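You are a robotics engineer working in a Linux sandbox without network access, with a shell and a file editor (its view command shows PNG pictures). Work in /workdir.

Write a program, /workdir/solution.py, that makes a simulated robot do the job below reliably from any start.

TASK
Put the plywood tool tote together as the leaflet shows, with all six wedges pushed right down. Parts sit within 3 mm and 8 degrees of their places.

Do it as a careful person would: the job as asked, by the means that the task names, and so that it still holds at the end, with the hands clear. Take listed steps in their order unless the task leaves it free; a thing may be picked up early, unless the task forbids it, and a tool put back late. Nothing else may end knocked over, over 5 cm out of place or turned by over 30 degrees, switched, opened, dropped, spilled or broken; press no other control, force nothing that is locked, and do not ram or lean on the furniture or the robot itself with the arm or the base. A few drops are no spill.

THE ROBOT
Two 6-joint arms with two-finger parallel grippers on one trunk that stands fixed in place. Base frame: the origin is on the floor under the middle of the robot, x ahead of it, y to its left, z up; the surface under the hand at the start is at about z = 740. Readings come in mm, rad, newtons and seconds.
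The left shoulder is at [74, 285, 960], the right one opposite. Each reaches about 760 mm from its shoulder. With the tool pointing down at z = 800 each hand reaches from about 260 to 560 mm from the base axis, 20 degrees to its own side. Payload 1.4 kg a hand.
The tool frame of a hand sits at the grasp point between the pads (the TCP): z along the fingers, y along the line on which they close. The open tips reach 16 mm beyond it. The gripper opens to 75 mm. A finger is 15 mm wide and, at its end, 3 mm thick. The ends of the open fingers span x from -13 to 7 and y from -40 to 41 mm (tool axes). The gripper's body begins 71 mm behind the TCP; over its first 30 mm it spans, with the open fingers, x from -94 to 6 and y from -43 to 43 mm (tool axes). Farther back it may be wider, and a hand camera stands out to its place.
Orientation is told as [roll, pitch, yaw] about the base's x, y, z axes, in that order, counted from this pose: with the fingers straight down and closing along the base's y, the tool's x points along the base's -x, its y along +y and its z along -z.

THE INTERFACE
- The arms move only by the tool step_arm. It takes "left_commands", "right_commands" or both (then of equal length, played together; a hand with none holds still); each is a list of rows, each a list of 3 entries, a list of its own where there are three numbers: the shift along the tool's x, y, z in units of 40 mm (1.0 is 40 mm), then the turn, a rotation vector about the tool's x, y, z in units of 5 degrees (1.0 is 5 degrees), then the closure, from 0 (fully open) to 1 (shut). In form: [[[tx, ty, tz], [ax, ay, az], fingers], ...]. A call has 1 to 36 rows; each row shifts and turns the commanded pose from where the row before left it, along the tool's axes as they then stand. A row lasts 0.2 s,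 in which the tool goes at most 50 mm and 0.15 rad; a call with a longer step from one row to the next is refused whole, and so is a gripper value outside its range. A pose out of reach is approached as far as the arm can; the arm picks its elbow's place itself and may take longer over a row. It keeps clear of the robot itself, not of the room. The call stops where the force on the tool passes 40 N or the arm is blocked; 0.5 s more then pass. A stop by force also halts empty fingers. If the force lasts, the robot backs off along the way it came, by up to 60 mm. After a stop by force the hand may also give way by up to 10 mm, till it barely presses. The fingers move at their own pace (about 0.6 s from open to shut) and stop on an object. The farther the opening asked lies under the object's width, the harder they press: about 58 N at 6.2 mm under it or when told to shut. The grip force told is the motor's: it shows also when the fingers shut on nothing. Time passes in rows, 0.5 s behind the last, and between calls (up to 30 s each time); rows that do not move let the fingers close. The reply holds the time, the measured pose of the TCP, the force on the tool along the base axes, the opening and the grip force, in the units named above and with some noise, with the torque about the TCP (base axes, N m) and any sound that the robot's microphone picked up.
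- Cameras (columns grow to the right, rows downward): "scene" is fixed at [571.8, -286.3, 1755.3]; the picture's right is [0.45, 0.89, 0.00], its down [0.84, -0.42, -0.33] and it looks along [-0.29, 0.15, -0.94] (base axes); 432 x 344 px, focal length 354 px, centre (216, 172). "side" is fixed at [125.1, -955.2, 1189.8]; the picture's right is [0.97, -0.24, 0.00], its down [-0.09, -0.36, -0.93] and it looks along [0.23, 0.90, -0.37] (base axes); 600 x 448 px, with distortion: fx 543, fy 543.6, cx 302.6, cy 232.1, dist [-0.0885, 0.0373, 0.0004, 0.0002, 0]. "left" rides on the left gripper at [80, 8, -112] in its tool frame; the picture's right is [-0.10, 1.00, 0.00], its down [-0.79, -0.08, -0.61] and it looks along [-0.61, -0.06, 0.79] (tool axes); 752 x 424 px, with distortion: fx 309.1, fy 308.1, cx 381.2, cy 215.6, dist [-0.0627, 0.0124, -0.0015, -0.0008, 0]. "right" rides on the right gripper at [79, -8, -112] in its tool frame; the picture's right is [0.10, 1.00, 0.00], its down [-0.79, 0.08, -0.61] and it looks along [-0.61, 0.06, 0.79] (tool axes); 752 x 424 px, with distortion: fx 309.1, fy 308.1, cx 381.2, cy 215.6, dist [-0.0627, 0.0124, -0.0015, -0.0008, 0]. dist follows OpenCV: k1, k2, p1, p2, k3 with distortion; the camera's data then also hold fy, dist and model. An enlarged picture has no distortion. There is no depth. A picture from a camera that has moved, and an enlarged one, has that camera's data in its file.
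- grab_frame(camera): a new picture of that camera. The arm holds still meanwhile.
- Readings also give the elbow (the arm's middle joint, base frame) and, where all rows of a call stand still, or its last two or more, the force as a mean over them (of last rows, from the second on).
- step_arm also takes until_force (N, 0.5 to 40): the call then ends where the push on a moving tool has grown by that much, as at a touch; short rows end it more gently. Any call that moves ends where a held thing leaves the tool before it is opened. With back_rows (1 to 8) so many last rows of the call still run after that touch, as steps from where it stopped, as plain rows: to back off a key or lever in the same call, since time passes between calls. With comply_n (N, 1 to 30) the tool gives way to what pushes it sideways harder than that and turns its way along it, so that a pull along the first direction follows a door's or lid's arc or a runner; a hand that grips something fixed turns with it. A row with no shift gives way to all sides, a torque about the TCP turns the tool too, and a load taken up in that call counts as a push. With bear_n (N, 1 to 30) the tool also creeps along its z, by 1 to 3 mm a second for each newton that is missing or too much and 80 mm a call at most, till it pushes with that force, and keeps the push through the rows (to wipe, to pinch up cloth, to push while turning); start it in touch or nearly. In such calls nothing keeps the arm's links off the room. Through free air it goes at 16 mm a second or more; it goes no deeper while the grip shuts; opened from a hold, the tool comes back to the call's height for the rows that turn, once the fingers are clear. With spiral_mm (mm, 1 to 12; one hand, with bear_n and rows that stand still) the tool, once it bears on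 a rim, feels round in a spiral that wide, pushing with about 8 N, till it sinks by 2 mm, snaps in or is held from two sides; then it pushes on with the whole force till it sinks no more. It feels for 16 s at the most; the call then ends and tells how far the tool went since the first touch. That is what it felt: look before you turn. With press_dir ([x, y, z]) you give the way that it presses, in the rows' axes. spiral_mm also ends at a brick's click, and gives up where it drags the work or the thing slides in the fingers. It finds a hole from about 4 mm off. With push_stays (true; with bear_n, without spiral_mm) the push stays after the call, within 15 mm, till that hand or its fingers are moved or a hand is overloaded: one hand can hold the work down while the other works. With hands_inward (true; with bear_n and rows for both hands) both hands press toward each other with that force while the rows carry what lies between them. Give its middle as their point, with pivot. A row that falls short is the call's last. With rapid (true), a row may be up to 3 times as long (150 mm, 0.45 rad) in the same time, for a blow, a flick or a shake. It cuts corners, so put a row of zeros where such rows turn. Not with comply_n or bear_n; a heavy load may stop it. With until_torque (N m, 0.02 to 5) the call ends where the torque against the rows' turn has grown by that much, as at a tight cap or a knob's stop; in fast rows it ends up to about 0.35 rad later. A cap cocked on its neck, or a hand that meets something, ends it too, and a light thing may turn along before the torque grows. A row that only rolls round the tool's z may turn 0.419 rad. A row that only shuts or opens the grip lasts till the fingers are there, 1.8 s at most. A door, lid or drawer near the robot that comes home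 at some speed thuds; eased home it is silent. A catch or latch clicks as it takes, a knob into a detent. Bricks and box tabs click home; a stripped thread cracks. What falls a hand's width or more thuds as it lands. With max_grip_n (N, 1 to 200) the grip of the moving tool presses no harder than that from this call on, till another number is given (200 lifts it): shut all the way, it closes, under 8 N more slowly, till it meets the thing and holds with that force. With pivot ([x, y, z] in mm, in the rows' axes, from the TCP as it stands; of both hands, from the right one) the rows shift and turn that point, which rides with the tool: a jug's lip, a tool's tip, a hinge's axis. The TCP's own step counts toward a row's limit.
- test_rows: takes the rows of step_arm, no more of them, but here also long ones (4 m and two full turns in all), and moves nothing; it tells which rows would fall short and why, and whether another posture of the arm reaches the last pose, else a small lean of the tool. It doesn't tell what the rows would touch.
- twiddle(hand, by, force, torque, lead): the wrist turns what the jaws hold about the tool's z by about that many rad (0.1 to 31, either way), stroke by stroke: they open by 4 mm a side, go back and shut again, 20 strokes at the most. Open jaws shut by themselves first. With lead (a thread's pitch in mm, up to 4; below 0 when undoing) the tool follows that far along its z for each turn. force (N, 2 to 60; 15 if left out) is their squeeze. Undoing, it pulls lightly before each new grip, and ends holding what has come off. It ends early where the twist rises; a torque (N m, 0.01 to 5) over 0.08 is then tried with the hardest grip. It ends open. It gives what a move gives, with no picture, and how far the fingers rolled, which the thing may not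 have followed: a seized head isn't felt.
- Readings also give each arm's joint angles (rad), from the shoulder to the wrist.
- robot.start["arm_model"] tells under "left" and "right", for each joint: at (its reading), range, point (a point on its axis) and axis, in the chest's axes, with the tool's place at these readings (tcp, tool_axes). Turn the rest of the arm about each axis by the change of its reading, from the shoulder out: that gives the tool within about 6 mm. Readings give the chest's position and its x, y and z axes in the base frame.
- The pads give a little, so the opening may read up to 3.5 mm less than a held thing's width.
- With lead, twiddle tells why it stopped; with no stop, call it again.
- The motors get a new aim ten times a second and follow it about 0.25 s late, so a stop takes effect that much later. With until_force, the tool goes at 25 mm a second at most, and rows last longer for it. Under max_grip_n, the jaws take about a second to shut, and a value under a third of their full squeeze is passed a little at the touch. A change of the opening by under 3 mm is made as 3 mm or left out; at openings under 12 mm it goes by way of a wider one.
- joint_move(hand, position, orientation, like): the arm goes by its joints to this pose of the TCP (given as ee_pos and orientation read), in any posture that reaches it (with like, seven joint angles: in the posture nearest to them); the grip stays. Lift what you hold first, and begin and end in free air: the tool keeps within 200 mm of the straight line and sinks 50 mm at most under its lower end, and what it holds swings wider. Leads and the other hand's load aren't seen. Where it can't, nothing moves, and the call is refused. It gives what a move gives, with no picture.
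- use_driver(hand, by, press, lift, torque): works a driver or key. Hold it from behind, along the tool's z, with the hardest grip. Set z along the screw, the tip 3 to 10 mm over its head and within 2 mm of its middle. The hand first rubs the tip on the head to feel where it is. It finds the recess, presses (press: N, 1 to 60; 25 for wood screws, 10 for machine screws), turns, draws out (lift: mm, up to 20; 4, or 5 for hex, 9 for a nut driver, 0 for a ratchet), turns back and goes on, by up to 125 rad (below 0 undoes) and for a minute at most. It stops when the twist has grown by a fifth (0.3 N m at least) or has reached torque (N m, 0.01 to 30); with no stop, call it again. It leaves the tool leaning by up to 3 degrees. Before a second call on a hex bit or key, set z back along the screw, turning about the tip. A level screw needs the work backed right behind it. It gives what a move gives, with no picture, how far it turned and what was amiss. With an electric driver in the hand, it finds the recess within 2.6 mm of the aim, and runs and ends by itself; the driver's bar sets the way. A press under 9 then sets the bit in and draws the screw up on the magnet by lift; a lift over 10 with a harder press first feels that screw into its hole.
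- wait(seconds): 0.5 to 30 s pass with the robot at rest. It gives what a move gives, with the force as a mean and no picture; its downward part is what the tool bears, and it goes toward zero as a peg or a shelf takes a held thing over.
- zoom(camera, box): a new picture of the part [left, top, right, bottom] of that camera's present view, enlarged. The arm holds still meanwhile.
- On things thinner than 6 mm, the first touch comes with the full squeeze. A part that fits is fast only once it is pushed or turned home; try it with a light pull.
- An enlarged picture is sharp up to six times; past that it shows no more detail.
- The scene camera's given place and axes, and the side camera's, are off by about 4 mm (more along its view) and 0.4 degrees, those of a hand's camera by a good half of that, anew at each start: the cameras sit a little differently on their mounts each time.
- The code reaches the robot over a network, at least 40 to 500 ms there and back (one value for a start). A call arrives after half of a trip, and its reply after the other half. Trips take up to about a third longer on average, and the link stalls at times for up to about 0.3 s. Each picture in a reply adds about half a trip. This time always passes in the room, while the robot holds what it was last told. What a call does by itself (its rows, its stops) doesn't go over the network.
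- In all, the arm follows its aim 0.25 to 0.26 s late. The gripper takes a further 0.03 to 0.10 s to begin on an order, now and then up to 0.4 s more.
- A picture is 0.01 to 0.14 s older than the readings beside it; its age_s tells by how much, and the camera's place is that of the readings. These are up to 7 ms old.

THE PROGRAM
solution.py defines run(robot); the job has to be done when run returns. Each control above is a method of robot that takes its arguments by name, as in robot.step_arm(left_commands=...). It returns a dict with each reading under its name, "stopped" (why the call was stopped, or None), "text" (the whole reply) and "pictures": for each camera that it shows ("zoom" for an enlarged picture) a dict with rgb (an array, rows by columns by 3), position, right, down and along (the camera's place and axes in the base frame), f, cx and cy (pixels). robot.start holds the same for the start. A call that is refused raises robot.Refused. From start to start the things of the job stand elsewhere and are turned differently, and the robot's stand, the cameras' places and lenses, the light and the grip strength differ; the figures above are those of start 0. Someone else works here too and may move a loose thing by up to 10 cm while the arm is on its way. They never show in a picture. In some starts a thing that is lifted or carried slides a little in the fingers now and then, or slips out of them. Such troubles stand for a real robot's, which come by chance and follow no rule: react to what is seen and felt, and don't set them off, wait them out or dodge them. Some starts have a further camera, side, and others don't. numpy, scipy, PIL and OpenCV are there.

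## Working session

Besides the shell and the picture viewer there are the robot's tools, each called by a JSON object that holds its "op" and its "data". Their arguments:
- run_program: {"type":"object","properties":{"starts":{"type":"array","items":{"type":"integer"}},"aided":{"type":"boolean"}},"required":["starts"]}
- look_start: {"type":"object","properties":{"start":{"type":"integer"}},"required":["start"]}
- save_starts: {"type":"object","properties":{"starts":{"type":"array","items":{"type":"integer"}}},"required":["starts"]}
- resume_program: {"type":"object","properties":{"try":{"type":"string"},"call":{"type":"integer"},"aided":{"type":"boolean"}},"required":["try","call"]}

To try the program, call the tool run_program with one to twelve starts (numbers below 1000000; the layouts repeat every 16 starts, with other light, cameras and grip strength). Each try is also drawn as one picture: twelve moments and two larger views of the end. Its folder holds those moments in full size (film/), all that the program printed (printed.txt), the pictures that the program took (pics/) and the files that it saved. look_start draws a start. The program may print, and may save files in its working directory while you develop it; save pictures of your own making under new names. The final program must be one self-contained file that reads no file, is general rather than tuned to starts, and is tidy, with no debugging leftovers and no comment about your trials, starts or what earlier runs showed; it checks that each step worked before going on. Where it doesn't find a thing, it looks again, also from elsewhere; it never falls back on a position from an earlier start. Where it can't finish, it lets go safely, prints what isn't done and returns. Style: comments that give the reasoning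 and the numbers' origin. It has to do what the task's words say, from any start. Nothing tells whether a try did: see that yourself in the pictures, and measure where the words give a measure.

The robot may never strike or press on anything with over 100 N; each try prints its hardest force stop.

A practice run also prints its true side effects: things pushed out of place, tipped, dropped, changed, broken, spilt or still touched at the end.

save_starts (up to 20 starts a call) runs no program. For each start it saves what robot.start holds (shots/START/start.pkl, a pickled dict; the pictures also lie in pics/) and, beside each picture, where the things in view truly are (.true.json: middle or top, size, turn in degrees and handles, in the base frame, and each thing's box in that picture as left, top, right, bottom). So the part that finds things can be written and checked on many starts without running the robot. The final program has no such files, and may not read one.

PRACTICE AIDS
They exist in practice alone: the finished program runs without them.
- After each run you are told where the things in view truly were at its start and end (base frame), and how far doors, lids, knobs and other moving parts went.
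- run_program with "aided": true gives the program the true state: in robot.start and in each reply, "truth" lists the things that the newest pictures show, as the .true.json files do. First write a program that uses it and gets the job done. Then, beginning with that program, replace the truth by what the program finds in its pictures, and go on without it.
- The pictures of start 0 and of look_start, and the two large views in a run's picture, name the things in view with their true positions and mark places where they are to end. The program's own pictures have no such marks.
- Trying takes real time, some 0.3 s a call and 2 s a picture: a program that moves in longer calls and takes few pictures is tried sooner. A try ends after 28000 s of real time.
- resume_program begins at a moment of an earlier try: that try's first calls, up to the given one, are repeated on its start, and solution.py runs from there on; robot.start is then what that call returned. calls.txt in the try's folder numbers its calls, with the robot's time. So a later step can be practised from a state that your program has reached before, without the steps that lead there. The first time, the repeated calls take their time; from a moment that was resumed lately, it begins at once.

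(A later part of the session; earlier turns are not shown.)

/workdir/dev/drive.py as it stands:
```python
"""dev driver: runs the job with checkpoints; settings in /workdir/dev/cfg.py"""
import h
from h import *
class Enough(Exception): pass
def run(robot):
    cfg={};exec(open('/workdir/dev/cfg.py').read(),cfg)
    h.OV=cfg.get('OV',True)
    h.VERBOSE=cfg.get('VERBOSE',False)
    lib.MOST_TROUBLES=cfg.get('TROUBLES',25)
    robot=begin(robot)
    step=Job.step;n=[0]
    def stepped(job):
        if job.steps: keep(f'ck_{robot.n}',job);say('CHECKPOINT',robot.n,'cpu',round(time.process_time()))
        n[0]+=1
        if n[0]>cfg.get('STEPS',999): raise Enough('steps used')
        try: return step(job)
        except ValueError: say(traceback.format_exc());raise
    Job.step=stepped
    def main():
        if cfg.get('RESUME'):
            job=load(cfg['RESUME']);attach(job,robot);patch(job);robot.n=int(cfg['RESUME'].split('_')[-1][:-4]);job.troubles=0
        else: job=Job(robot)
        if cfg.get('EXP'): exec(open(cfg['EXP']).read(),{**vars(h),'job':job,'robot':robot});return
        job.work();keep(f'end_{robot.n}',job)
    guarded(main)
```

```bash
cd /workdir; ./sl 033_start18 | cut -c1-260 | tail -24; ./sl 033_start30 | cut -c1-260
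```

```text
[ 346 566.6] ===== wedge [500. 159. 776.] part [364. 101. 769.] left 3.2 left 0.0 ask 0.0 lean 25 w 16.0  d0.87 [43.7][26.9][15.4][0.1] left[0.9] (24, 1.0)
[ 381 623.2] ===== side [570. 36. 776.] part [519. 371. 749.] left 2.8 left 0 ask 0.0 lean 35 w 56.6  d0.34 [64.6 62.1][57.4 57.3][61.4 61.1][52.7 54.3]
[ 414 680.5] stirred 2.5 [-4.1 2.7 0. ] [41.5 39.5][30.3 29.9][22. 21.9][ 0. -0.] left[0.2 0.1] (195, 0.90)
[ 431 699.1] ===== side [456. 52. 776.] part [ 516. -312. 749.] right 1.3 left 0 ask 0.0 lean 30 w 9.0  d0.34 [84.2 77.7][56. 57.1][47.3 46.4][33.9 37.6][34.2 34.4]
[ 464 756.3] stirred 2.5 [-0.9 -0.4 0. ] [33.5 33.6]
[ 468 764.7] stirred 3.5 [-1.8 -0.6 0. ] [35.8 32.2]
[ 472 773.1] stirred 5 [-1.4 -1.2 0. ] [34. 31.8][30.5 34.8][32.1 32.7]
[ 482 789.1] stirred 2.5 [-1.2 -0.5 0. ] [33.9 32.8]
[ 486 797.7] stirred 3.5 [-1.3 -1. 0. ] [36.7 29.7]
[ 490 806.2] stirred 5 [-1.3 -2. 0. ] [36.8 31.4][36.1 34.6][36.1 34.8][35.8 34. ][37.1 32.7]
[ 511 842.3] stirred 2.5 [-1.4 -0.7 0. ] [34.6 33.5]
[ 515 851.1] stirred 3.5 [-1.8 -1.4 0. ] [36.4 31.6]
[ 519 859.9] stirred 5 [-3.2 -2.2 0. ] [34.6 32.8]
[ 521 859.9] TROUBLE the side doesn't go in  d0.36 [77.6 81.9][61.7 60.2][75.6 30.2]
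[ 546 914.2] stirred 2.5 [-0.6 -2. 0. ] [76.6 42.2]
[ 548 914.2] TROUBLE the right hand can't reach [454. 47. 851.] 
[ 553 931.0] TROUBLE the right hand hasn't got to its aim 
[ 555 933.1] TROUBLE the right hand hasn't got to its aim 
[ 557 935.2] TROUBLE the right hand hasn't got to its aim 
[ 558 937.4] !! stopped: stopped in row 8 (right hand): the held thing left the tool; the commanded pose is now the measured on 
[ 558 937.4] !! heard: thud 
[ 559 938.3] !! heard: thud, thud 
[ 559 938.3] TROUBLE stopped in row 8 (right hand): the held thing left the tool; the commanded pose is now the measured one 


[ 19 21.1] ===== block [367. 138. 768.] part [372. 176. 761.] left 0.9 left 0.0 ask 0.0 lean 5 w 16.0 [42.4][27.7][14.9][-0.5] left[-0.3] (39, 0.97)
[ 46 54.8] ===== table [ 467. -568. 748.] part [409. 16. 748.] right 2.2 left 0 ask 0.0 lean 20 w 12.0 [25.5][2.5] left[2.] (65, 0.96)
[ 70 91.3] ===== block [358. 1. 768.] part [ 467. -567. 748.] right 6.7 left 10.4 ask 2.5 lean 40 w 12.0 
[ 76 103.6] !! stopped: stopped in row 5 (right hand): the arm was blocked; the commanded pose is now the measured one 
[ 77 104.4] TROUBLE stopped in row 5 (right hand): the arm was blocked; the commanded pose is now the measured one 
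[ 86 114.9] ===== block [357. 0. 768.] part [ 469. -566. 748.] right 9.2 left 10.4 ask 2.5 lean 40 w 12.0 
[ 88 123.0] TROUBLE the right hand hasn't got to its aim 
[ 95 127.8] ===== block [357. -0. 768.] part [ 469. -566. 748.] right 11.7 left 10.4 ask 2.5 lean 40 w 12.0 
[ 97 135.9] TROUBLE the right hand hasn't got to its aim 
[ 105 141.6] ===== block [357. -0. 768.] part [ 469. -566. 748.] right 14.2 left 13.4 ask 3.1 lean 42 w 12.0 
[ 107 149.7] TROUBLE the right hand hasn't got to its aim 
[ 114 154.5] ===== block [357. -0. 768.] part [ 469. -566. 748.] right 16.6 left 10.4 ask 2.5 lean 40 w 12.0 
[ 116 162.7] TROUBLE the right hand hasn't got to its aim 
[ 123 167.6] ===== block [357. -0. 768.] part [ 469. -566. 748.] right 19.1 left 13.4 ask 3.1 lean 42 w 12.0 
[ 125 175.9] TROUBLE the right hand hasn't got to its aim 
```

```bash
cd /workdir; wc -l src/*.py; cat dev/cfg.py; cat solution.py; cat sl lg; ls runs | tail -12
```

```text
    94 src/a_base.py
   162 src/b_shapes.py
   256 src/c_fit.py
    65 src/d_kin.py
   362 src/e_arm.py
   167 src/f_find.py
   254 src/g_bench.py
   204 src/h_survey.py
   336 src/i_plan.py
   392 src/j_work.py
   282 src/k_job.py
  2574 total
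OV='keep'
TROUBLES=6
import os
os.environ['OPENBLAS_NUM_THREADS']=os.environ['OMP_NUM_THREADS']='1'
import sys; sys.path.insert(0,'/workdir/dev')
import drive
def run(robot): drive.run(robot)
#!/bin/bash
# sl run [from] : very short log
W=130 /workdir/lg $1 ${2:-0} | grep -v -e "in hand" -e CHECKP -e " gap " -e "take miss" -e " way " | sed -e 's/\[\[/[/;s/\]\]/]/;s/doubt with other/d/' | awk '{ if ($0 ~ / at \[/ && $0 !~ /left at/) {s=$0; sub(/.* at /,"",s); sub(/\] .*/,"]",s); printf "%s", s} else if ($0 ~ /left at/) {s=$0; sub(/.*left at /,"",s); sub(/\] .*\(/,"] (",s); printf " left%s", s} else if ($0 ~ /\] d /) {s=$0; sub(/.*\] d /,"",s); printf " d%s ", s} else {printf "\n%s ", $0}}' | cut -c1-${C:-300}; echo
#!/bin/bash
# lg run [from-call] : short log
f=$(ls -d /workdir/runs/$1* | head -1)/log.txt
grep -v " fit " $f | grep -v " ran " | awk -v a=${2:-0} -F'[][ ]+' '($2+0>=a || $0 !~ /^\[/)' | cut -c1-${W:-150} | sed -e "s/  */ /g" -e "s/ bias.*//" -e "s/\(0\.[0-9][0-9]\)[0-9]*/\1/g"
030_start2
030_start4
030_start7
031_start0
031_start13
031_start2
031_start4
032_start0
033_start16
033_start18
033_start24
033_start30
```

```bash
cd /workdir; cat src/a_base.py src/b_shapes.py
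```

```text
import itertools

import cv2
import numpy as np
from scipy.spatial import ConvexHull
from scipy.spatial.transform import Rotation

# ---------------------------------------------------------------------------
# Poses (4 x 4 matrices; mm and rad unless a name says degrees)
# ---------------------------------------------------------------------------

X, Y, Z = np.eye(3)
DEG = np.pi / 180
TOOL_DOWN = np.diag([-1.0, 1.0, -1.0])      # tool axes at orientation [0, 0, 0]
HALF_TURN = np.diag([-1.0, -1.0, 1.0, 1.0])     # about z; it leaves every part as it is
norm = np.linalg.norm


class Trouble(Exception):
    """A step has not worked."""


def must(stopped):
    """Moves return why they were stopped, or None."""
    if stopped:
        raise Trouble(stopped)


def unit(v):
    return np.asarray(v, float) / max(norm(v), 1e-12)


def cross(a, b):
    """np.cross for the last axis, without its overhead."""
    return a[..., [1, 2, 0]] * b[..., [2, 0, 1]] - a[..., [2, 0, 1]] * b[..., [1, 2, 0]]


def rot(vector):
    return cv2.Rodrigues(np.asarray(vector, float))[0]


def rotvec(R):
    return Rotation.from_matrix(R[:3, :3]).as_rotvec()


def pose(p=(0, 0, 0), R=None):
    T = np.eye(4)
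    T[:3, 3] = p
    if R is not None:
        T[:3, :3] = R
    return T


def flat_pose(x, y, z, yaw):
    return pose((x, y, z), rot(Z * yaw))


def inv(T):
    return pose(-T[:3, :3].T @ T[:3, 3], T[:3, :3].T)


def apply(T, points):
    return np.asarray(points, float) @ T[:3, :3].T + T[:3, 3]


def carried(T, points):
    """Points (n, m, 3) or (m, 3), taken along by each of the poses T (n, 4, 4)."""
    return points @ T[:, :3, :3].transpose(0, 2, 1) + T[:, None, :3, 3]


def shifted(T, v):
    return pose(v) @ T


def twisted(T, twist, pivot=None):
    """T shifted by twist[:3] and turned by twist[3:] about pivot (base axes)."""
    pivot = T[:3, 3] if pivot is None else pivot
    R = rot(twist[3:])
    return pose(R @ (T[:3, 3] - pivot) + pivot + twist[:3], R @ T[:3, :3])


def difference(A, B):
    """The twist that takes pose B to pose A."""
    return np.r_[A[:3, 3] - B[:3, 3], rotvec(A[:3, :3] @ B[:3, :3].T)]


def heading(T):
    return np.arctan2(T[1, 0], T[0, 0])


def angle_between(a, b):
    return np.arccos(np.clip(unit(a) @ unit(b), -1, 1))


# ---------------------------------------------------------------------------
# Solid models. Sizes were measured in enlarged pictures of the parts.
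# ---------------------------------------------------------------------------

def box(x0, x1, y0, y1, z0, z1):
    return np.array(list(itertools.product((x0, x1), (y0, y1), (z0, z1))), float)


def slab(outline, thickness=9.0):
    """A convex outline in x and z, cut from the 9 mm ply."""
    return np.array([(x, s * thickness / 2, z) for x, z in outline for s in (-1, 1)], float)


def strip(x0, x1, z0, z1):
    return box(x0, x1, -4.5, 4.5, z0, z1)


def mirrored(solids):
    """The solids and their mirror images across x = 0."""
    return solids + [s * (-1, 1, 1) for s in solids]


class Shape:
    """A union of convex solids, with points step mm apart along its outer edges, or at least
    so many on each where the short edges matter. The first solid's edges may be rounded."""

    def __init__(self, solids, step=None, rounding=0.0, least=1):
        self.solids, self.least = solids, least
        faces = [self._planes(s) for s in solids]
        most = max(len(f) for f in faces)
        self.planes = np.array([np.vstack([f] + [f[:1]] * (most - len(f))) for f in faces])
        self.corners = np.vstack(solids)
        self.low, self.high = self.corners.min(0), self.corners.max(0)
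        self.middle = (self.low + self.high) / 2
        self.radius = norm(self.corners - self.middle, axis=1).max()
        self.edge = np.zeros((0, 14))
        if step:
            self.edge = np.vstack([self._edge_points(s, f, step, rounding * (s is solids[0])) for s, f in zip(solids, faces)])
        self.outline = self.edge[np.unique((self.edge[:, :3] / 9).round(), axis=0, return_index=True)[1], :3]

    @staticmethod
    def _planes(solid):
        planes = ConvexHull(solid).equations
        return planes[np.unique(planes.round(4) + 0.0, axis=0, return_index=True)[1]]

    def _edge_points(self, solid, planes, step, rounding):
        """Rows of point, direction, the two faces' normals, length and rounding. Seams,
        where a face is covered by a neighbouring solid, are left out."""
        on = np.abs(solid @ planes[:, :3].T + planes[:, 3]) < 1e-3
        rows = [np.zeros((0, 14))]
        for i, j in itertools.combinations(range(len(planes)), 2):
            ends = solid[on[:, i] & on[:, j]]
            if len(ends) < 2:
                continue
            n1, n2 = planes[i, :3], planes[j, :3]
            along = unit(cross(n1, n2))
            a, b = ends[(ends @ along).argmin()], ends[(ends @ along).argmax()]
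            if norm(b - a) < 3:
                continue
            count = max(round(norm(b - a) / step), min(self.least, round(norm(b - a) / 1.5)))
            points = a + np.outer((np.arange(count) + 0.5) / count, b - a)
            bare = np.ones(count, bool)
            for n, other in ((n1, n2), (n2, n1)):
                bare &= self.distance(points + 0.1 * n - 0.3 * unit(other - n * (n @ other))) > 0
            rest = np.r_[along, n1, n2, norm(b - a) / count, rounding]
            rows.append(np.hstack([points[bare], np.tile(rest, (bare.sum(), 1))]))
        return np.vstack(rows)

    def _heights(self, points):
        """Height of each point over each face: faces, solids, points."""
        planes = self.planes.transpose(1, 0, 2)
        return planes[..., :3] @ points.T + planes[..., 3:]

    def distance(self, points):
        """Distance to the shape, negative inside; too small by a little near corners."""
        return self._heights(points).max(0).min(0)

    def hides(self, eye, points, margin):
        """Which points the shape, grown by margin, hides from the eye; a camera's own housing hides none."""
        a = self._heights(eye[None]) - margin
        if a.max(0).min() < 0:
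            return np.zeros(len(points), bool)
        b = self._heights(points) - margin
        crossing = a / np.where(np.abs(a - b) < 1e-9, 1e-9, a - b)
        enter = np.where(a > 0, np.where(b > 0, 2.0, crossing), 0.0).max(0)
        leave = np.where((a <= 0) & (b > 0), crossing, 1.0).min(0)
        return (enter < leave).any(0)


def pierced_tongue(y, half_width, z0, z1):
    """The last 38 mm of a tenon or of the bar: a 12.6 x 9 mm wedge hole and a
    tip with a 2 mm lead."""
    y0, y1 = y - half_width, y + half_width
    tip = np.vstack([box(122.3, 135, y0, y1, z0, z1), box(138, 138, y0 + 2, y1 - 2, z0 + 2, z1 - 2)])
    return [box(100, 109.7, y0, y1, z0, z1), box(109.7, 122.3, y0, y - 4.5, z0, z1),
            box(109.7, 122.3, y + 4.5, y1, z0, z1), tip]


TABLE = 740.0
HOLE_X = 116.0          # wedge holes, from the middle of the floor or the bar
END_X = 104.5           # middle of an end panel when it is home
TENON_Y = 30.0
SIDE_Y = 55.5
DIVIDER_X = 33.3
DECK_Z = 36.0           # top of the floor and its tenons over the table
WINDOW_Z = 126.0        # middle of the ends' windows
SHANK, HEAD = 21.0, 26.0

# The floor's frame lies on the table under its middle, x along it.
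FLOOR = Shape([box(-100, 100, -60, 60, 24, 36)] + mirrored(
    [box(62, 82, -57, 57, 0, 24)] + pierced_tongue(TENON_Y, 13, 24, 36) + pierced_tongue(-TENON_Y, 13, 24, 36)), 6, 1.2)
# A panel's frame lies at the middle of its lower edge, x along that edge.
END = Shape([strip(-80, 80, 0, 23.2), strip(-16.2, 16.2, 23.2, 36.8), strip(-80, 80, 36.8, 63),
             strip(-50.5, 50.5, 63, 90), slab([(-44, 90), (44, 90), (34.3, 117.2), (-34.3, 117.2)]),
             slab([(-28, 134.8), (28, 134.8), (24, 146), (18, 150), (-18, 150), (-24, 146)])] + mirrored(
    [strip(43.8, 80, 23.2, 36.8), strip(60.5, 80, 63, 90),
     slab([(10.8, 117.2), (34.3, 117.2), (28, 134.8), (10.8, 134.8)])]), 6)
SIDE = Shape([strip(-99.5, 99.5, 0, 27), strip(-28.3, 28.3, 27, 54)] + mirrored(
    [strip(109.5, 121, 0, 27), strip(38.3, 121, 27, 54)]), 6)
DIVIDER = Shape([strip(-50.5, 50.5, 0, 27), strip(-72, 72, 27, 54)] + mirrored([strip(60.5, 72, 0, 27)]), 6)
BAR = Shape([box(-100, 100, -10, 10, -8, 8)] + mirrored(pierced_tongue(0, 10, -8, 8)), 6, 1.2, 9)
# A wedge's frame lies under its head, x across the head's 12 mm.
WEDGE = Shape([box(-6, 6, -8, 8, 0, HEAD), box(-6, 6, -4.2, 4.2, -8.5, 0),
               np.vstack([box(-6, 6, -4.2, 4.2, -8.5, -8.5), box(-4, 4, -3, 3, -SHANK, -SHANK)])], 3, 1.1, 4)
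WEIGHTS = {END: 1.0, SIDE: 0.7, DIVIDER: 0.4, BAR: 0.55, WEDGE: 0.04}      # N, by their volumes at 0.65 g/cm3
BLOCK_HOLES = 46.0 * np.arange(6) - 115
BLOCK = Shape([box(-138, 138, -20, -5, 0, 28), box(-138, 138, 5, 20, 0, 28)] +
              [box(max(x - 39, -138), x - 7, -5, 5, 0, 28) for x in BLOCK_HOLES] + [box(122, 138, -5, 5, 0, 28)], 7)
# A holder's x runs along its panels, which stand 55 mm apart on its 9 mm base.
HOLDER = Shape([box(-135, 135, -85, 85, 0, 9)] + mirrored(
    [box(24, 36, a, b, 9, 25) for a, b in ((-83, -60), (-50, -5), (5, 50), (60, 83))]), 8)
REST = Shape([box(-90, 90, -20, 20, 0, 9)] + mirrored([box(64, 76, -20, 20, 9, 19)]), 8)
# The leaflet's board leans back toward +x from its lower edge.
LEAFLET = Shape([np.array([(x + back, y, z) for x, z in ((0, 2), (148, 271)) for y in (-210, 210) for back in (0, 3)])], 12)


class Body:
    """A shape at a pose, which may ride on another body."""

    def __init__(self, name, shape=None, T=None, parent=None, margin=-0.3):
        self.name, self.shape, self.parent, self.margin = name, shape, parent, margin
        self.local = np.eye(4) if T is None else T
        self.slack = 1.5        # mm by which its place on the table may be off
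        self.home = None        # for a part of the tote, where it belongs on its parent

    @property
    def T(self):
        return self.local if self.parent is None else self.parent.T @ self.local

    @T.setter
    def T(self, T):
        self.local = T if self.parent is None else inv(self.parent.T) @ T

    def ride_on(self, parent):
        T = self.T
        self.parent = parent
        self.T = T

    def rides_on(self, other):
        return self is other or (self.parent is not None and self.parent.rides_on(other))
```

```bash
cd /workdir; cat src/d_kin.py src/e_arm.py
```

```text
# ---------------------------------------------------------------------------
# Kinematics. Lengths and ranges are those of robot.start["arm_model"]. The six
# angles are: swing about the upright, shoulder, elbow and wrist pitch, wrist
# yaw, and roll; with the last two the same way round for both arms.
# ---------------------------------------------------------------------------

SHOULDER_OUT, UPPER_ARM, WRIST_LINK = 20.0, 264.0, 74.0
FOREARM, FOREARM_BEND = np.hypot(245, 60), np.arctan2(60, 245)
WRIST_TO_TCP = np.array([44.0, 0.0, 166.3])     # tool axes
LOWEST = np.array([-148, -88, 2, -88, -88, -118]) * DEG
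HIGHEST = np.array([148, 118, 175, 88, 88, 118]) * DEG


def forward(q, foot):
    """Tool poses, joint points and joint axes for angles q (..., 6); foot lies on the first axis."""
    swing, shoulder, elbow, pitch, yaw, roll = np.moveaxis(np.asarray(q, float), -1, 0)[..., None]
    out = np.cos(swing) * X + np.sin(swing) * Y
    side = np.cos(swing) * Y - np.sin(swing) * X
    forearm = shoulder + elbow - FOREARM_BEND
    tilt = shoulder + elbow + pitch - np.pi / 2
    link, under = np.cos(tilt) * out - np.sin(tilt) * Z, -np.sin(tilt) * out - np.cos(tilt) * Z
    z, across = np.cos(yaw) * link + np.sin(yaw) * side, np.cos(yaw) * side - np.sin(yaw) * link
    x, y = np.cos(roll) * under + np.sin(roll) * across, np.cos(roll) * across - np.sin(roll) * under
    p1 = foot + SHOULDER_OUT * out
    p2 = p1 + UPPER_ARM * (np.sin(shoulder) * out + np.cos(shoulder) * Z)
    p3 = p2 + FOREARM * (np.sin(forearm) * out + np.cos(forearm) * Z)
    wrist = p3 + WRIST_LINK * link
    T = np.zeros(x.shape[:-1] + (4, 4))
    T[..., :3, :3] = np.stack([x, y, z], -1)
    T[..., :3, 3] = wrist + T[..., :3, :3] @ WRIST_TO_TCP
    T[..., 3, 3] = 1
    points = np.stack([foot + 0 * out, p1, p2, p3, wrist, wrist], -2)
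    return T, points, np.stack([Z + 0 * out, side, side, side, -under, z], -2)


def inverse(T, foot):
    """The angles, elbow up, for tool poses (..., 4, 4); NaN where the arm is too short."""
    x, y, z = (T[..., :3, i] for i in range(3))
    wrist = T[..., :3, 3] - T[..., :3, :3] @ WRIST_TO_TCP - foot
    swing = np.arctan2(wrist[..., 1], wrist[..., 0])
    out = np.cos(swing)[..., None] * X + np.sin(swing)[..., None] * Y
    side = cross(Z, out)
    yaw = np.arcsin(np.clip((z * side).sum(-1), -1, 1))
    roll = np.arctan2((x * side).sum(-1), (y * side).sum(-1))
    tilt = np.pi / 2 - np.arctan2((z * out).sum(-1), -z[..., 2])
    a = (wrist * out).sum(-1) - SHOULDER_OUT - WRIST_LINK * np.cos(tilt)
    b = wrist[..., 2] + WRIST_LINK * np.sin(tilt)
    fold = (a * a + b * b - UPPER_ARM ** 2 - FOREARM ** 2) / (2 * UPPER_ARM * FOREARM)
    fold = np.arccos(np.where(np.abs(fold) < 1, fold, np.nan))
    shoulder = np.arctan2(a, b) - np.arctan2(FOREARM * np.sin(fold), UPPER_ARM + FOREARM * np.cos(fold))
    elbow = fold + FOREARM_BEND
    return np.stack([swing, shoulder, elbow, tilt - shoulder - elbow + np.pi / 2, yaw, roll], -1)


def jacobian(q, foot):
    T, points, axes = forward(q, foot)
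    return np.hstack([cross(axes, T[:3, 3] - points), axes]).T


def spare(q):
    """The least angle left to any joint's stop, or to a stretched elbow."""
    left = np.minimum(q - LOWEST, HIGHEST - q).min(-1)
    return np.nan_to_num(np.minimum(left, (q[..., 2] - FOREARM_BEND) / 2 - 5 * DEG), nan=-1.0)


# ---------------------------------------------------------------------------
# The robot's own shape, in tool axes, measured in pictures of it
# ---------------------------------------------------------------------------

FINGERTIP = 16.0        # beyond the TCP
# Sections of a finger: z, x of the flat side, x of the web's edge, inner and outer y.
FINGER_CUTS = np.array([(16, 5.1, -6.6, 0, 3.1), (-11, 5.5, -30.9, 1, 7.9), (-50, 6.4, -62.6, 3, 23.2)])


def finger_shape(sign):
    rings = [box(web, flat, sign * inner, sign * outer, z, z) for z, flat, web, inner, outer in FINGER_CUTS]
    base = box(-96, 7, sign * 3, sign * 24, -66, -50)
    shape = Shape([np.vstack(rings[:2]), np.vstack(rings[1:]), base], 3, least=4)
    # Only the long edges near the tip are sharp enough to be fitted.
    e = shape.edge
    shape.edge = e[(np.abs(e[:, 5]) > 0.3) & (e[:, 2] > np.where(e[:, 0] > 0, -50, -30))]
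    return shape


def finger_points():
    """Points on both faces of the finger on the +y side, 8 mm apart at most so that no ply slips between."""
    back = np.array([-16, -9, -2, 4, 11, 20, 30, 41, 48, 53, 63])
    webs = np.array([-7, -13, -19, -25, -32, -40, -50, -63, -78, -96, -96])
    points = []
    for z, web in zip(-back, webs):
        flat, inner, outer = (np.interp(-z, -FINGER_CUTS[:, 0], FINGER_CUTS[:, i]) for i in (1, 3, 4))
        points += [(x, y, z) for x in np.linspace(web, flat, int((flat - web) / 8) + 2) for y in (inner, outer)]
    return np.array(points)


FINGERS = [finger_shape(1), finger_shape(-1)]
FINGER_POINTS = finger_points()
PALM = Shape([box(-96, 8, -45, 45, -88, -63), box(-73, -15, -27, 27, -195, -88)])
STALK = Shape([box(-15, 72, -10, 10, -126, -116), box(71, 102, -19, 19, -137, -105)])
# Rails, motor, stalk and camera as balls: x, y, z, radius.
PALM_BALLS = np.array([(x, y, -76, 13) for x in np.linspace(-85, -4, 6) for y in np.linspace(-33, 33, 5)] +
                      [(-44, 0, z, 31) for z in (-105, -130, -155, -180)] + [(-84, 0, -95, 16)] +
                      [(x, 0, -121, 11) for x in (-5, 15, 35, 55)] + [(87, y, -121, 18) for y in (-8, 8)])


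def hand_balls(opening, count):
    """Centres (count, m, 3) and radii (m) of a hand's balls in tool axes; the fingers' are points."""
    finger = FINGER_POINTS + np.broadcast_to(opening, count)[:, None, None] * Y / 2
    centres = np.concatenate([finger, finger * (1, -1, 1), np.tile(PALM_BALLS[:, :3], (count, 1, 1))], 1)
    return centres, np.r_[np.zeros(2 * len(FINGER_POINTS)), PALM_BALLS[:, 3]]


# Upper arm, forearm and wrist, each with x along it from its first joint and y along that joint's axis.
LINKS = [Shape([box(-45, 305, -42, 42, -38, 38)]), Shape([box(0, 285, -38, 38, -35, 50)]),
         Shape([box(0, 107, -34, 34, -30, 97)])]
# The beam that carries the arms, with their two mounts and the post of the head.
TRUNK = Shape([box(-80, 165, -432, 432, -165, -110), box(-80, -10, -35, 35, -110, 600),
               box(10, 115, 245, 355, -110, 0), box(10, 115, -355, -245, -110, 0)])


# ---------------------------------------------------------------------------
# An arm: where its hand truly is, and how it is moved
# ---------------------------------------------------------------------------

STIFFNESS = np.array([80, 80, 80, 10, 10, 10.0])        # N m/rad, from pressing on the table
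# Shaking the aim by a little more than each joint's friction lag keeps the joints
# from sticking. The signs make neighbouring joints cancel at the TCP.
SHAKE = np.array([0.55, 1.5, -1.0, 1.2, -1.2, 1.1]) * DEG
LEAD = np.array([0.1, 0.2, 0.3, 0.1, 0.1, 0.1]) * DEG       # what a shaken joint still trails by as it goes
SHIFT_TURN = np.r_[1, 1, 1, DEG, DEG, DEG]
# The error between read and true pose: usual value and spread of each group of six
# numbers, from fitting the hand cameras' poses in many postures.
ERRORS = np.array([
    (np.r_[0, 0, 0, 0, -0.8, 0] * SHIFT_TURN, np.r_[5, 4, 2.5, 0.3, 0.4, 0.4] * SHIFT_TURN),    # the arm's foot
    (np.zeros(6), np.r_[0.5, 0.6, 0.8, 1.3, 2, 2.7] * DEG),                                     # joint zeros
    (np.r_[0.15, 0.04, 0.03, 0.4, 0.6, 0.35] * DEG, np.r_[0.1, 0.02, 0.02, 0.15, 0.25, 0.2] * DEG),     # give per N m
    (np.r_[0.14, 0, 0, 0.06, 0.04, 0.04] * DEG, np.r_[0.06, 0.01, 0.01, 0.03, 0.04, 0.04] * DEG),       # play
    (np.zeros(6), np.r_[0.7, 0.7, 1, 0.25, 0.25, 0.25] * SHIFT_TURN),                           # the hand on the wrist
    (np.zeros(6), np.r_[0.6, 0.6, 0.6, 0.13, 0.13, 0.13] * SHIFT_TURN)])                        # the rest, near here
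HERE = slice(30, 36)


def holding_torques(q):
    """What the motors need to carry the arm (N m); the masses are estimates."""
    T, points, axes = forward(q, np.zeros(3))
    places = np.stack([points[..., 1:3, :].mean(-2), points[..., 2:4, :].mean(-2), points[..., 4, :],
                       T[..., :3, :] @ (-44, 0, -105, 1)], -2)
    masses = np.array([1.2, 1.0, 0.5, 0.9]) * (np.array([1, 2, 3, 5]) >= np.arange(6)[:, None])
    moments = masses @ places - masses.sum(1)[:, None] * points
    return 9.81e-3 * (cross(moments, Z) * axes).sum(-1)


def link_frames(q, foot):
    """Frames of the three LINKS: (..., 3, 4, 4)."""
    _, points, axes = forward(q, foot)
    x = points[..., 2:5, :] - points[..., 1:4, :]
    x /= norm(x, axis=-1, keepdims=True)
    y = axes[..., 1:4, :]
    T = np.zeros(x.shape[:-1] + (4, 4))
    T[..., :3, :] = np.stack([x, y, cross(x, y), points[..., 1:4, :]], -1)
    T[..., 3, 3] = 1
    return T


def camera_pose(data):
    u, _, v = np.linalg.svd(np.array([data["right"], data["down"], data["along"]]).T)
    return pose(data["position"], u @ v)


def eased(count):
    """count steps from 0 to 1 that begin and end at half pace."""
    pace = np.ones(count)
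    pace[[0, -1]] = 0.5
    return np.cumsum(pace) / pace.sum()


class Arm:
    def __init__(self, robot, side):
        start = robot.start
        self.robot, self.side, self.other = robot, side, None
        self.sign = 1 if side == "left" else -1
        self.foot = np.array(start["chest position"]) + np.array(start["arm_model"][side]["point"][0]) * (1, 1, 0)
        self.error, self.doubt = ERRORS[:, 0].flatten(), np.diag(ERRORS[:, 1].flatten() ** 2)
        self.hand = Body(side + " hand", PALM, margin=2)
        self.camera = Body(side, None, inv(self.read_pose(start)) @ camera_pose(start["pictures"][side]), self.hand)
        self.fingers = [Body("finger", shape, parent=self.hand, margin=1) for shape in FINGERS]
        self.stalk = Body("stalk", STALK, parent=self.hand, margin=3)
        self.links = [Body("link", shape, margin=8) for shape in LINKS]
        self.bodies = [self.hand, self.stalk] + self.fingers + self.links
        self.q = self.aim = inverse(self.read_pose(start), self.foot)
        self.bias = np.zeros(6)     # what the aim has to lie beyond the angles wanted
        self.push = np.zeros(6)     # and what it lies farther still, to press on something
        self.opening, self.held, self.grasp = 75.0, None, None
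        self.lie = None             # the held part's pose in the hand when that was last surely known
        self.goal, self.tries = None, 0     # the seat that the held part is meant for, and how often that was tried
        self.way_out = None         # in a tight place, the pose to which the hand can go straight back
        self.failures = []          # poses at which a move has failed
        self.busy = False           # holding something down, or about to set a part in
        self.note(start)
        # The open fingers, always in view, show how the camera sits on the hand.
        fingers = [Body("finger", finger.shape, finger.T) for finger in self.fingers]
        fit = Fit([Picture(start["pictures"][side], self.camera)], fingers, fingers, {self.camera: loose(2.3, 0.23)})
        if not fit.agrees(fingers, 60, 0.6):
            fit.undo()

    def read_pose(self, reply):
        R = Rotation.from_euler("xyz", reply[self.side + "_orientation"]).as_matrix()
        return pose(reply[self.side + "_ee_pos"], R @ TOOL_DOWN)

    def note(self, reply):
        """Takes in new readings. What pictures told about the error just here fades with the way gone."""
        q = inverse(self.read_pose(reply), self.foot)
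        gone = np.abs(q - self.q).max()
        if gone > 0.15 * DEG:
            kept = 0.85 * np.exp(-gone / (25 * DEG))
            self.error[HERE] *= kept
            self.doubt[HERE] *= kept
            self.doubt[:, HERE] *= kept
            self.doubt[HERE, HERE] += (1 - kept ** 2) * np.diag(ERRORS[5, 1] ** 2)
        self.q, self.gap, self.joints = q, reply[self.side + "_finger_gap"], list(reply[self.side + "_joint angles"])
        for finger, sign in zip(self.fingers, (1, -1)):
            finger.local = pose(Y * sign * self.gap / 2)
        self.show(q, self.aim - q)
        if self.held and self.held.shape is BAR:
            self.follow_roll()

    def holds_by_edges(self):
        return self.held.shape is BAR and self.grasp["width"] > 21

    def follow_roll(self):
        """A bar that is held by two opposite edges may roll onto a pair of faces at any time; the gap tells which."""
        if 12 < self.gap < self.grasp["width"] - 2:
            self.grasp["width"], axis = (20, Y) if self.gap > 17.5 else (16, Z)
            closing = self.lie[1, :3]
            turn = pose(R=rot(X * np.arcsin(cross(closing, axis * np.sign(closing @ axis))[0])))
            self.grasp["T"], self.lie = turn @ self.grasp["T"], self.lie @ inv(turn)
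            if self.held:
                self.held.local = self.lie

    def show(self, q, strain=0):
        """Puts the arm's bodies where they are at these readings."""
        self.hand.T = self.true_pose(q, strain)
        for link, T in zip(self.links, link_frames(q + self.error[6:12], self.foot)):
            link.T = T

    def _model(self, q, strain):
        base, zeros, give, play, wrist, here = self.error.reshape(6, 6)
        torque = STIFFNESS * strain + holding_torques(q)
        slack = np.tanh(torque / (STIFFNESS * 0.25 * DEG))      # play is taken up within a quarter degree of strain
        q = q + zeros - give * torque - play * slack
        T = twisted(np.eye(4), base, self.foot) @ forward(q, self.foot)[0] @ pose(wrist[:3], rot(wrist[3:]))
        T[..., :3, :3] = rot(here[3:]) @ T[..., :3, :3]
        T[..., :3, 3] += here[:3]
        return T, q, torque, slack

    def true_pose(self, q, strain=0):
        return self._model(q, strain)[0]

    def _slopes(self):
        """How the hand's twist depends on the error's numbers."""
        T, q, torque, slack = self._model(self.q, self.aim - self.q)
        J = jacobian(q, self.foot)
        return np.hstack([loose(1, 1 / DEG, None, self.foot - T[:3, 3]), J, -J * torque, -J * slack,
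                          loose(1, 1 / DEG, T), np.eye(6)])

    def looseness(self):
        H = self._slopes()
        return np.linalg.cholesky(H @ self.doubt @ H.T)

    def learn(self, basis, z, spread):
        """A Kalman step: a fit has found the hand at basis @ z from where it was thought to be."""
        gain = self.doubt @ self._slopes().T @ np.linalg.inv(basis).T
        self.error = self.error + gain @ z
        self.doubt = self.doubt - gain @ (np.eye(6) - spread) @ gain.T
        self.show(self.q, self.aim - self.q)

    def reach(self, T, rounds=1):
        """The readings at which the hand truly is at the poses T; NaN where it is too far."""
        wanted = inverse(T, self.foot)
        q = wanted - self.error[6:12]
        for _ in range(rounds):
            q = q + wanted - inverse(self.true_pose(q, self.bias), self.foot)
        return q

    def angles(self, T):
        q = self.reach(T, 3)
        if not spare(q) > -3 * DEG:
            raise Trouble(f"the {self.side} hand can't reach {T[:3, 3].round()}")
        return q

    def run(self, path):
        """Plays aims, one a row. Returns why it was stopped, or None."""
        poses = [forward(self.aim, self.foot)[0]]
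        for a, b in zip([self.aim] + list(path), path):
            step = difference(forward(b, self.foot)[0], poses[-1])
            count = int(max(norm(step[:3]) / 45, norm(step[3:]) / 0.135)) + 1     # a tenth under a row's limits
            poses += list(forward(a + np.outer(np.arange(1, count + 1) / count, b - a), self.foot)[0])
        steps = [inv(a) @ b for a, b in zip(poses, poses[1:])]
        rows = [[(s[:3, 3] / 40).tolist(), (rotvec(s) / (5 * DEG)).tolist(), 1 - self.opening / 75] for s in steps]
        for first in range(0, len(rows), 36):
            reply = self.robot.step_arm(**{self.side + "_commands": rows[first:first + 36]})
            self.aim = inverse(poses[min(first + 36, len(rows))], self.foot)
            self.note(reply)
            self.other.note(reply)
            if reply["stopped"] or "out of reach" in reply["text"]:
                self.reset_aim()
                return reply["stopped"] or f"the {self.side} hand has fallen short of its aim"
        return None

    def reset_aim(self):
        """After a stop or a row that fell short the aim is unknown; a move by the joints to where the hand is sets it anew."""
        self.aim, self.bias, self.push = self.q, np.zeros(6), np.zeros(6)
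        T = forward(self.q, self.foot)[0]
        orientation = Rotation.from_matrix(T[:3, :3] @ TOOL_DOWN).as_euler("xyz")
        try:
            self.note(self.robot.joint_move(hand=self.side, position=T[:3, 3].tolist(), orientation=orientation.tolist(), like=self.joints))
        except self.robot.Refused:
            pass

    def follow(self, corners, room):
        """Moves by the joints through the corners. The arm trails by over a row and so cuts
        them; that is why it goes more slowly where room(angles) is scarce."""
        if not self.held and self.gap > self.opening + 5:       # the robot keeps off its body with the fingers as a call finds them
            self.run([self.aim])
        if self.is_astray():
            self.reset_aim()
        corners = np.array([self.q] + list(corners))
        fine = np.vstack([corners[:1]] + [np.linspace(a, b, 9)[1:] for a, b in zip(corners, corners[1:])])
        poses = forward(fine, self.foot)[0]
        steps = np.array([difference(b, a) for a, b in zip(poses, poses[1:])])
        rows = np.maximum(norm(steps[:, :3], axis=1) / 40, norm(steps[:, 3:], axis=1) / 0.125)
        rows = np.r_[0, np.cumsum(rows / np.clip(room((fine[1:] + fine[:-1]) / 2) / 30, 0.3, 1))]
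        self.bias = self.bias * np.exp(-rows[-1] / 15)
        at = eased(int(rows[-1]) + 2) * rows[-1]
        path = np.stack([np.interp(at, rows, column) for column in fine.T], 1)
        stopped = self.run([q + self.allowance(q) for q in path])
        if not stopped and self.is_astray():
            self.reset_aim()
            return f"the {self.side} hand hasn't got to its aim"
        return stopped

    def is_astray(self):
        """In free air friction holds a joint back by under 2 degrees. A row that the robot bends round
        its own body is not always reported, but all later rows then start from another pose."""
        return np.abs(self.aim - self.q - self.allowance(self.q)).max() > 2.2 * DEG

    def allowance(self, q):
        """What the aim has to lie beyond the angles q for the soft joints to get there with their load."""
        if not self.held:
            return self.bias
        lever = forward(q, self.foot)[0][:3, :3] @ apply(self.held.local, self.held.shape.middle)
        return self.bias + self.yielding(q, WEIGHTS[self.held.shape] * Z, lever)

    def yielding(self, q, force, lever):
        """How far the joints give under a force that acts at lever from the TCP."""
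        return jacobian(q, self.foot).T @ np.r_[force, cross(lever, force)] / 1000 / STIFFNESS

    def line(self, T, pace=20.0, shake=0.0, calm=0, force=np.zeros(3), point=None):
        """Moves straight to the true pose T at pace mm a row, shaking the aim by a share of SHAKE;
        calm more rows let the shaking die down there. It then presses at the point with force (N)."""
        start = self.hand.T
        way = difference(T, start)
        count = int(max(norm(way[:3]), 300 * norm(way[3:])) / pace) + 1
        path = [self.angles(twisted(start, way * share)) for share in eased(count)]
        path = np.array(path + path[-1:] * (calm + bool(shake)))
        push = self.yielding(path[-1], force, FINGERTIP * T[:3, 2] if point is None else point - T[:3, 3])
        J = jacobian(path[-1], self.foot)
        # The soft wrist needs an aim far beyond the touch; at 120 mm or 20 degrees the robot calls it blocked.
        push /= max(1, norm(J[:3] @ push) / 85, norm(J[3:] @ push) / (14 * DEG))
        swings = np.r_[np.full(count, shake), np.linspace(shake, 0.2 * shake, calm), [0] * bool(shake)]
        swings *= (-1) ** np.arange(len(path))
        rising = np.minimum(np.arange(1, len(path) + 1) / min(max(count, 4), len(path)), 1)
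        pushes, self.push = self.push + np.outer(rising, push - self.push), push
        lead = np.outer(np.arange(len(path)) < count, LEAD * np.tanh((path[-1] - self.q) / (0.4 * DEG)))
        return self.run(path + self.allowance(path[-1]) + np.outer(swings, SHAKE) + lead + pushes)

    def stir(self, axis, radius):
        """Takes the aim twice round a circle about the axis, as one feels for an opening."""
        rows = np.arange(1, 21)
        size = np.minimum(np.minimum(rows, rows[-1] - rows) / 3, 1)
        spoke = radius * unit(cross(axis, X + Z))       # neither an upright nor a level axis lies along this
        circle = [np.r_[rot(axis * row * np.pi / 4) @ spoke, 0, 0, 0] for row in rows]
        swings = np.linalg.solve(jacobian(self.q, self.foot), np.transpose(circle)).T + np.outer((-1) ** rows, SHAKE)
        return self.run(self.aim + size[:, None] * swings)

    def settle(self, T, miss, tries=3):
        """Comes to rest at T, again and again till miss() is under 1."""
        for _ in range(tries):
            stopped = self.line(T, 10, 1.0, 6)
            if stopped:
                return stopped
            if miss() < 1:
                break
            if norm(self.hand.T[:3, 3] - T[:3, 3]) > 12:        # twice what friction and load explain
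                return "the hand has met something"
            # What is left is part load and part chance, so only a share of it goes into the bias.
            self.bias = np.clip(self.bias + 0.7 * (self.angles(T) - self.q), -1.5 * DEG, 1.5 * DEG)
        return None

    def relax(self):
        """Takes the strain out, so that nothing springs when the fingers open."""
        self.push = np.zeros(6)
        return self.run([(self.aim + self.q) / 2, self.q + self.allowance(self.q)])

    def set_opening(self, opening):
        self.opening = opening
        return self.run([self.aim])

    def has_hold(self):
        return -3.8 < self.gap - self.grasp["width"] < 2        # the pads give by up to 3.5 mm

    def balls(self, q, opening, load=True):
        """The arm at angles q (n, 6) as balls: centres (n, m, 3) and radii (m)."""
        T, q = self._model(np.atleast_2d(q), 0)[:2]
        local, radii = hand_balls(opening, len(q))
        if load and self.held:
            outline = apply(self.held.local, self.held.shape.outline)
            local = np.concatenate([local, np.tile(outline, (len(q), 1, 1))], 1)
            radii = np.r_[radii, np.zeros(len(outline))]
        _, joints, axes = forward(q, self.foot + self.error[:3])
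        along = np.linspace(0.2, 1, 5)[:, None]
        links = [joints[:, None, 1] + (0.5 + along / 2) * (joints[:, None, 2] - joints[:, None, 1]),
                 joints[:, None, 2] + along * (joints[:, None, 3] - joints[:, None, 2]),
                 joints[:, None, 4] + 62 * axes[:, None, 4]]
        return np.concatenate([carried(T, local)] + links, 1), np.r_[radii, np.full(11, 45.0)]
```

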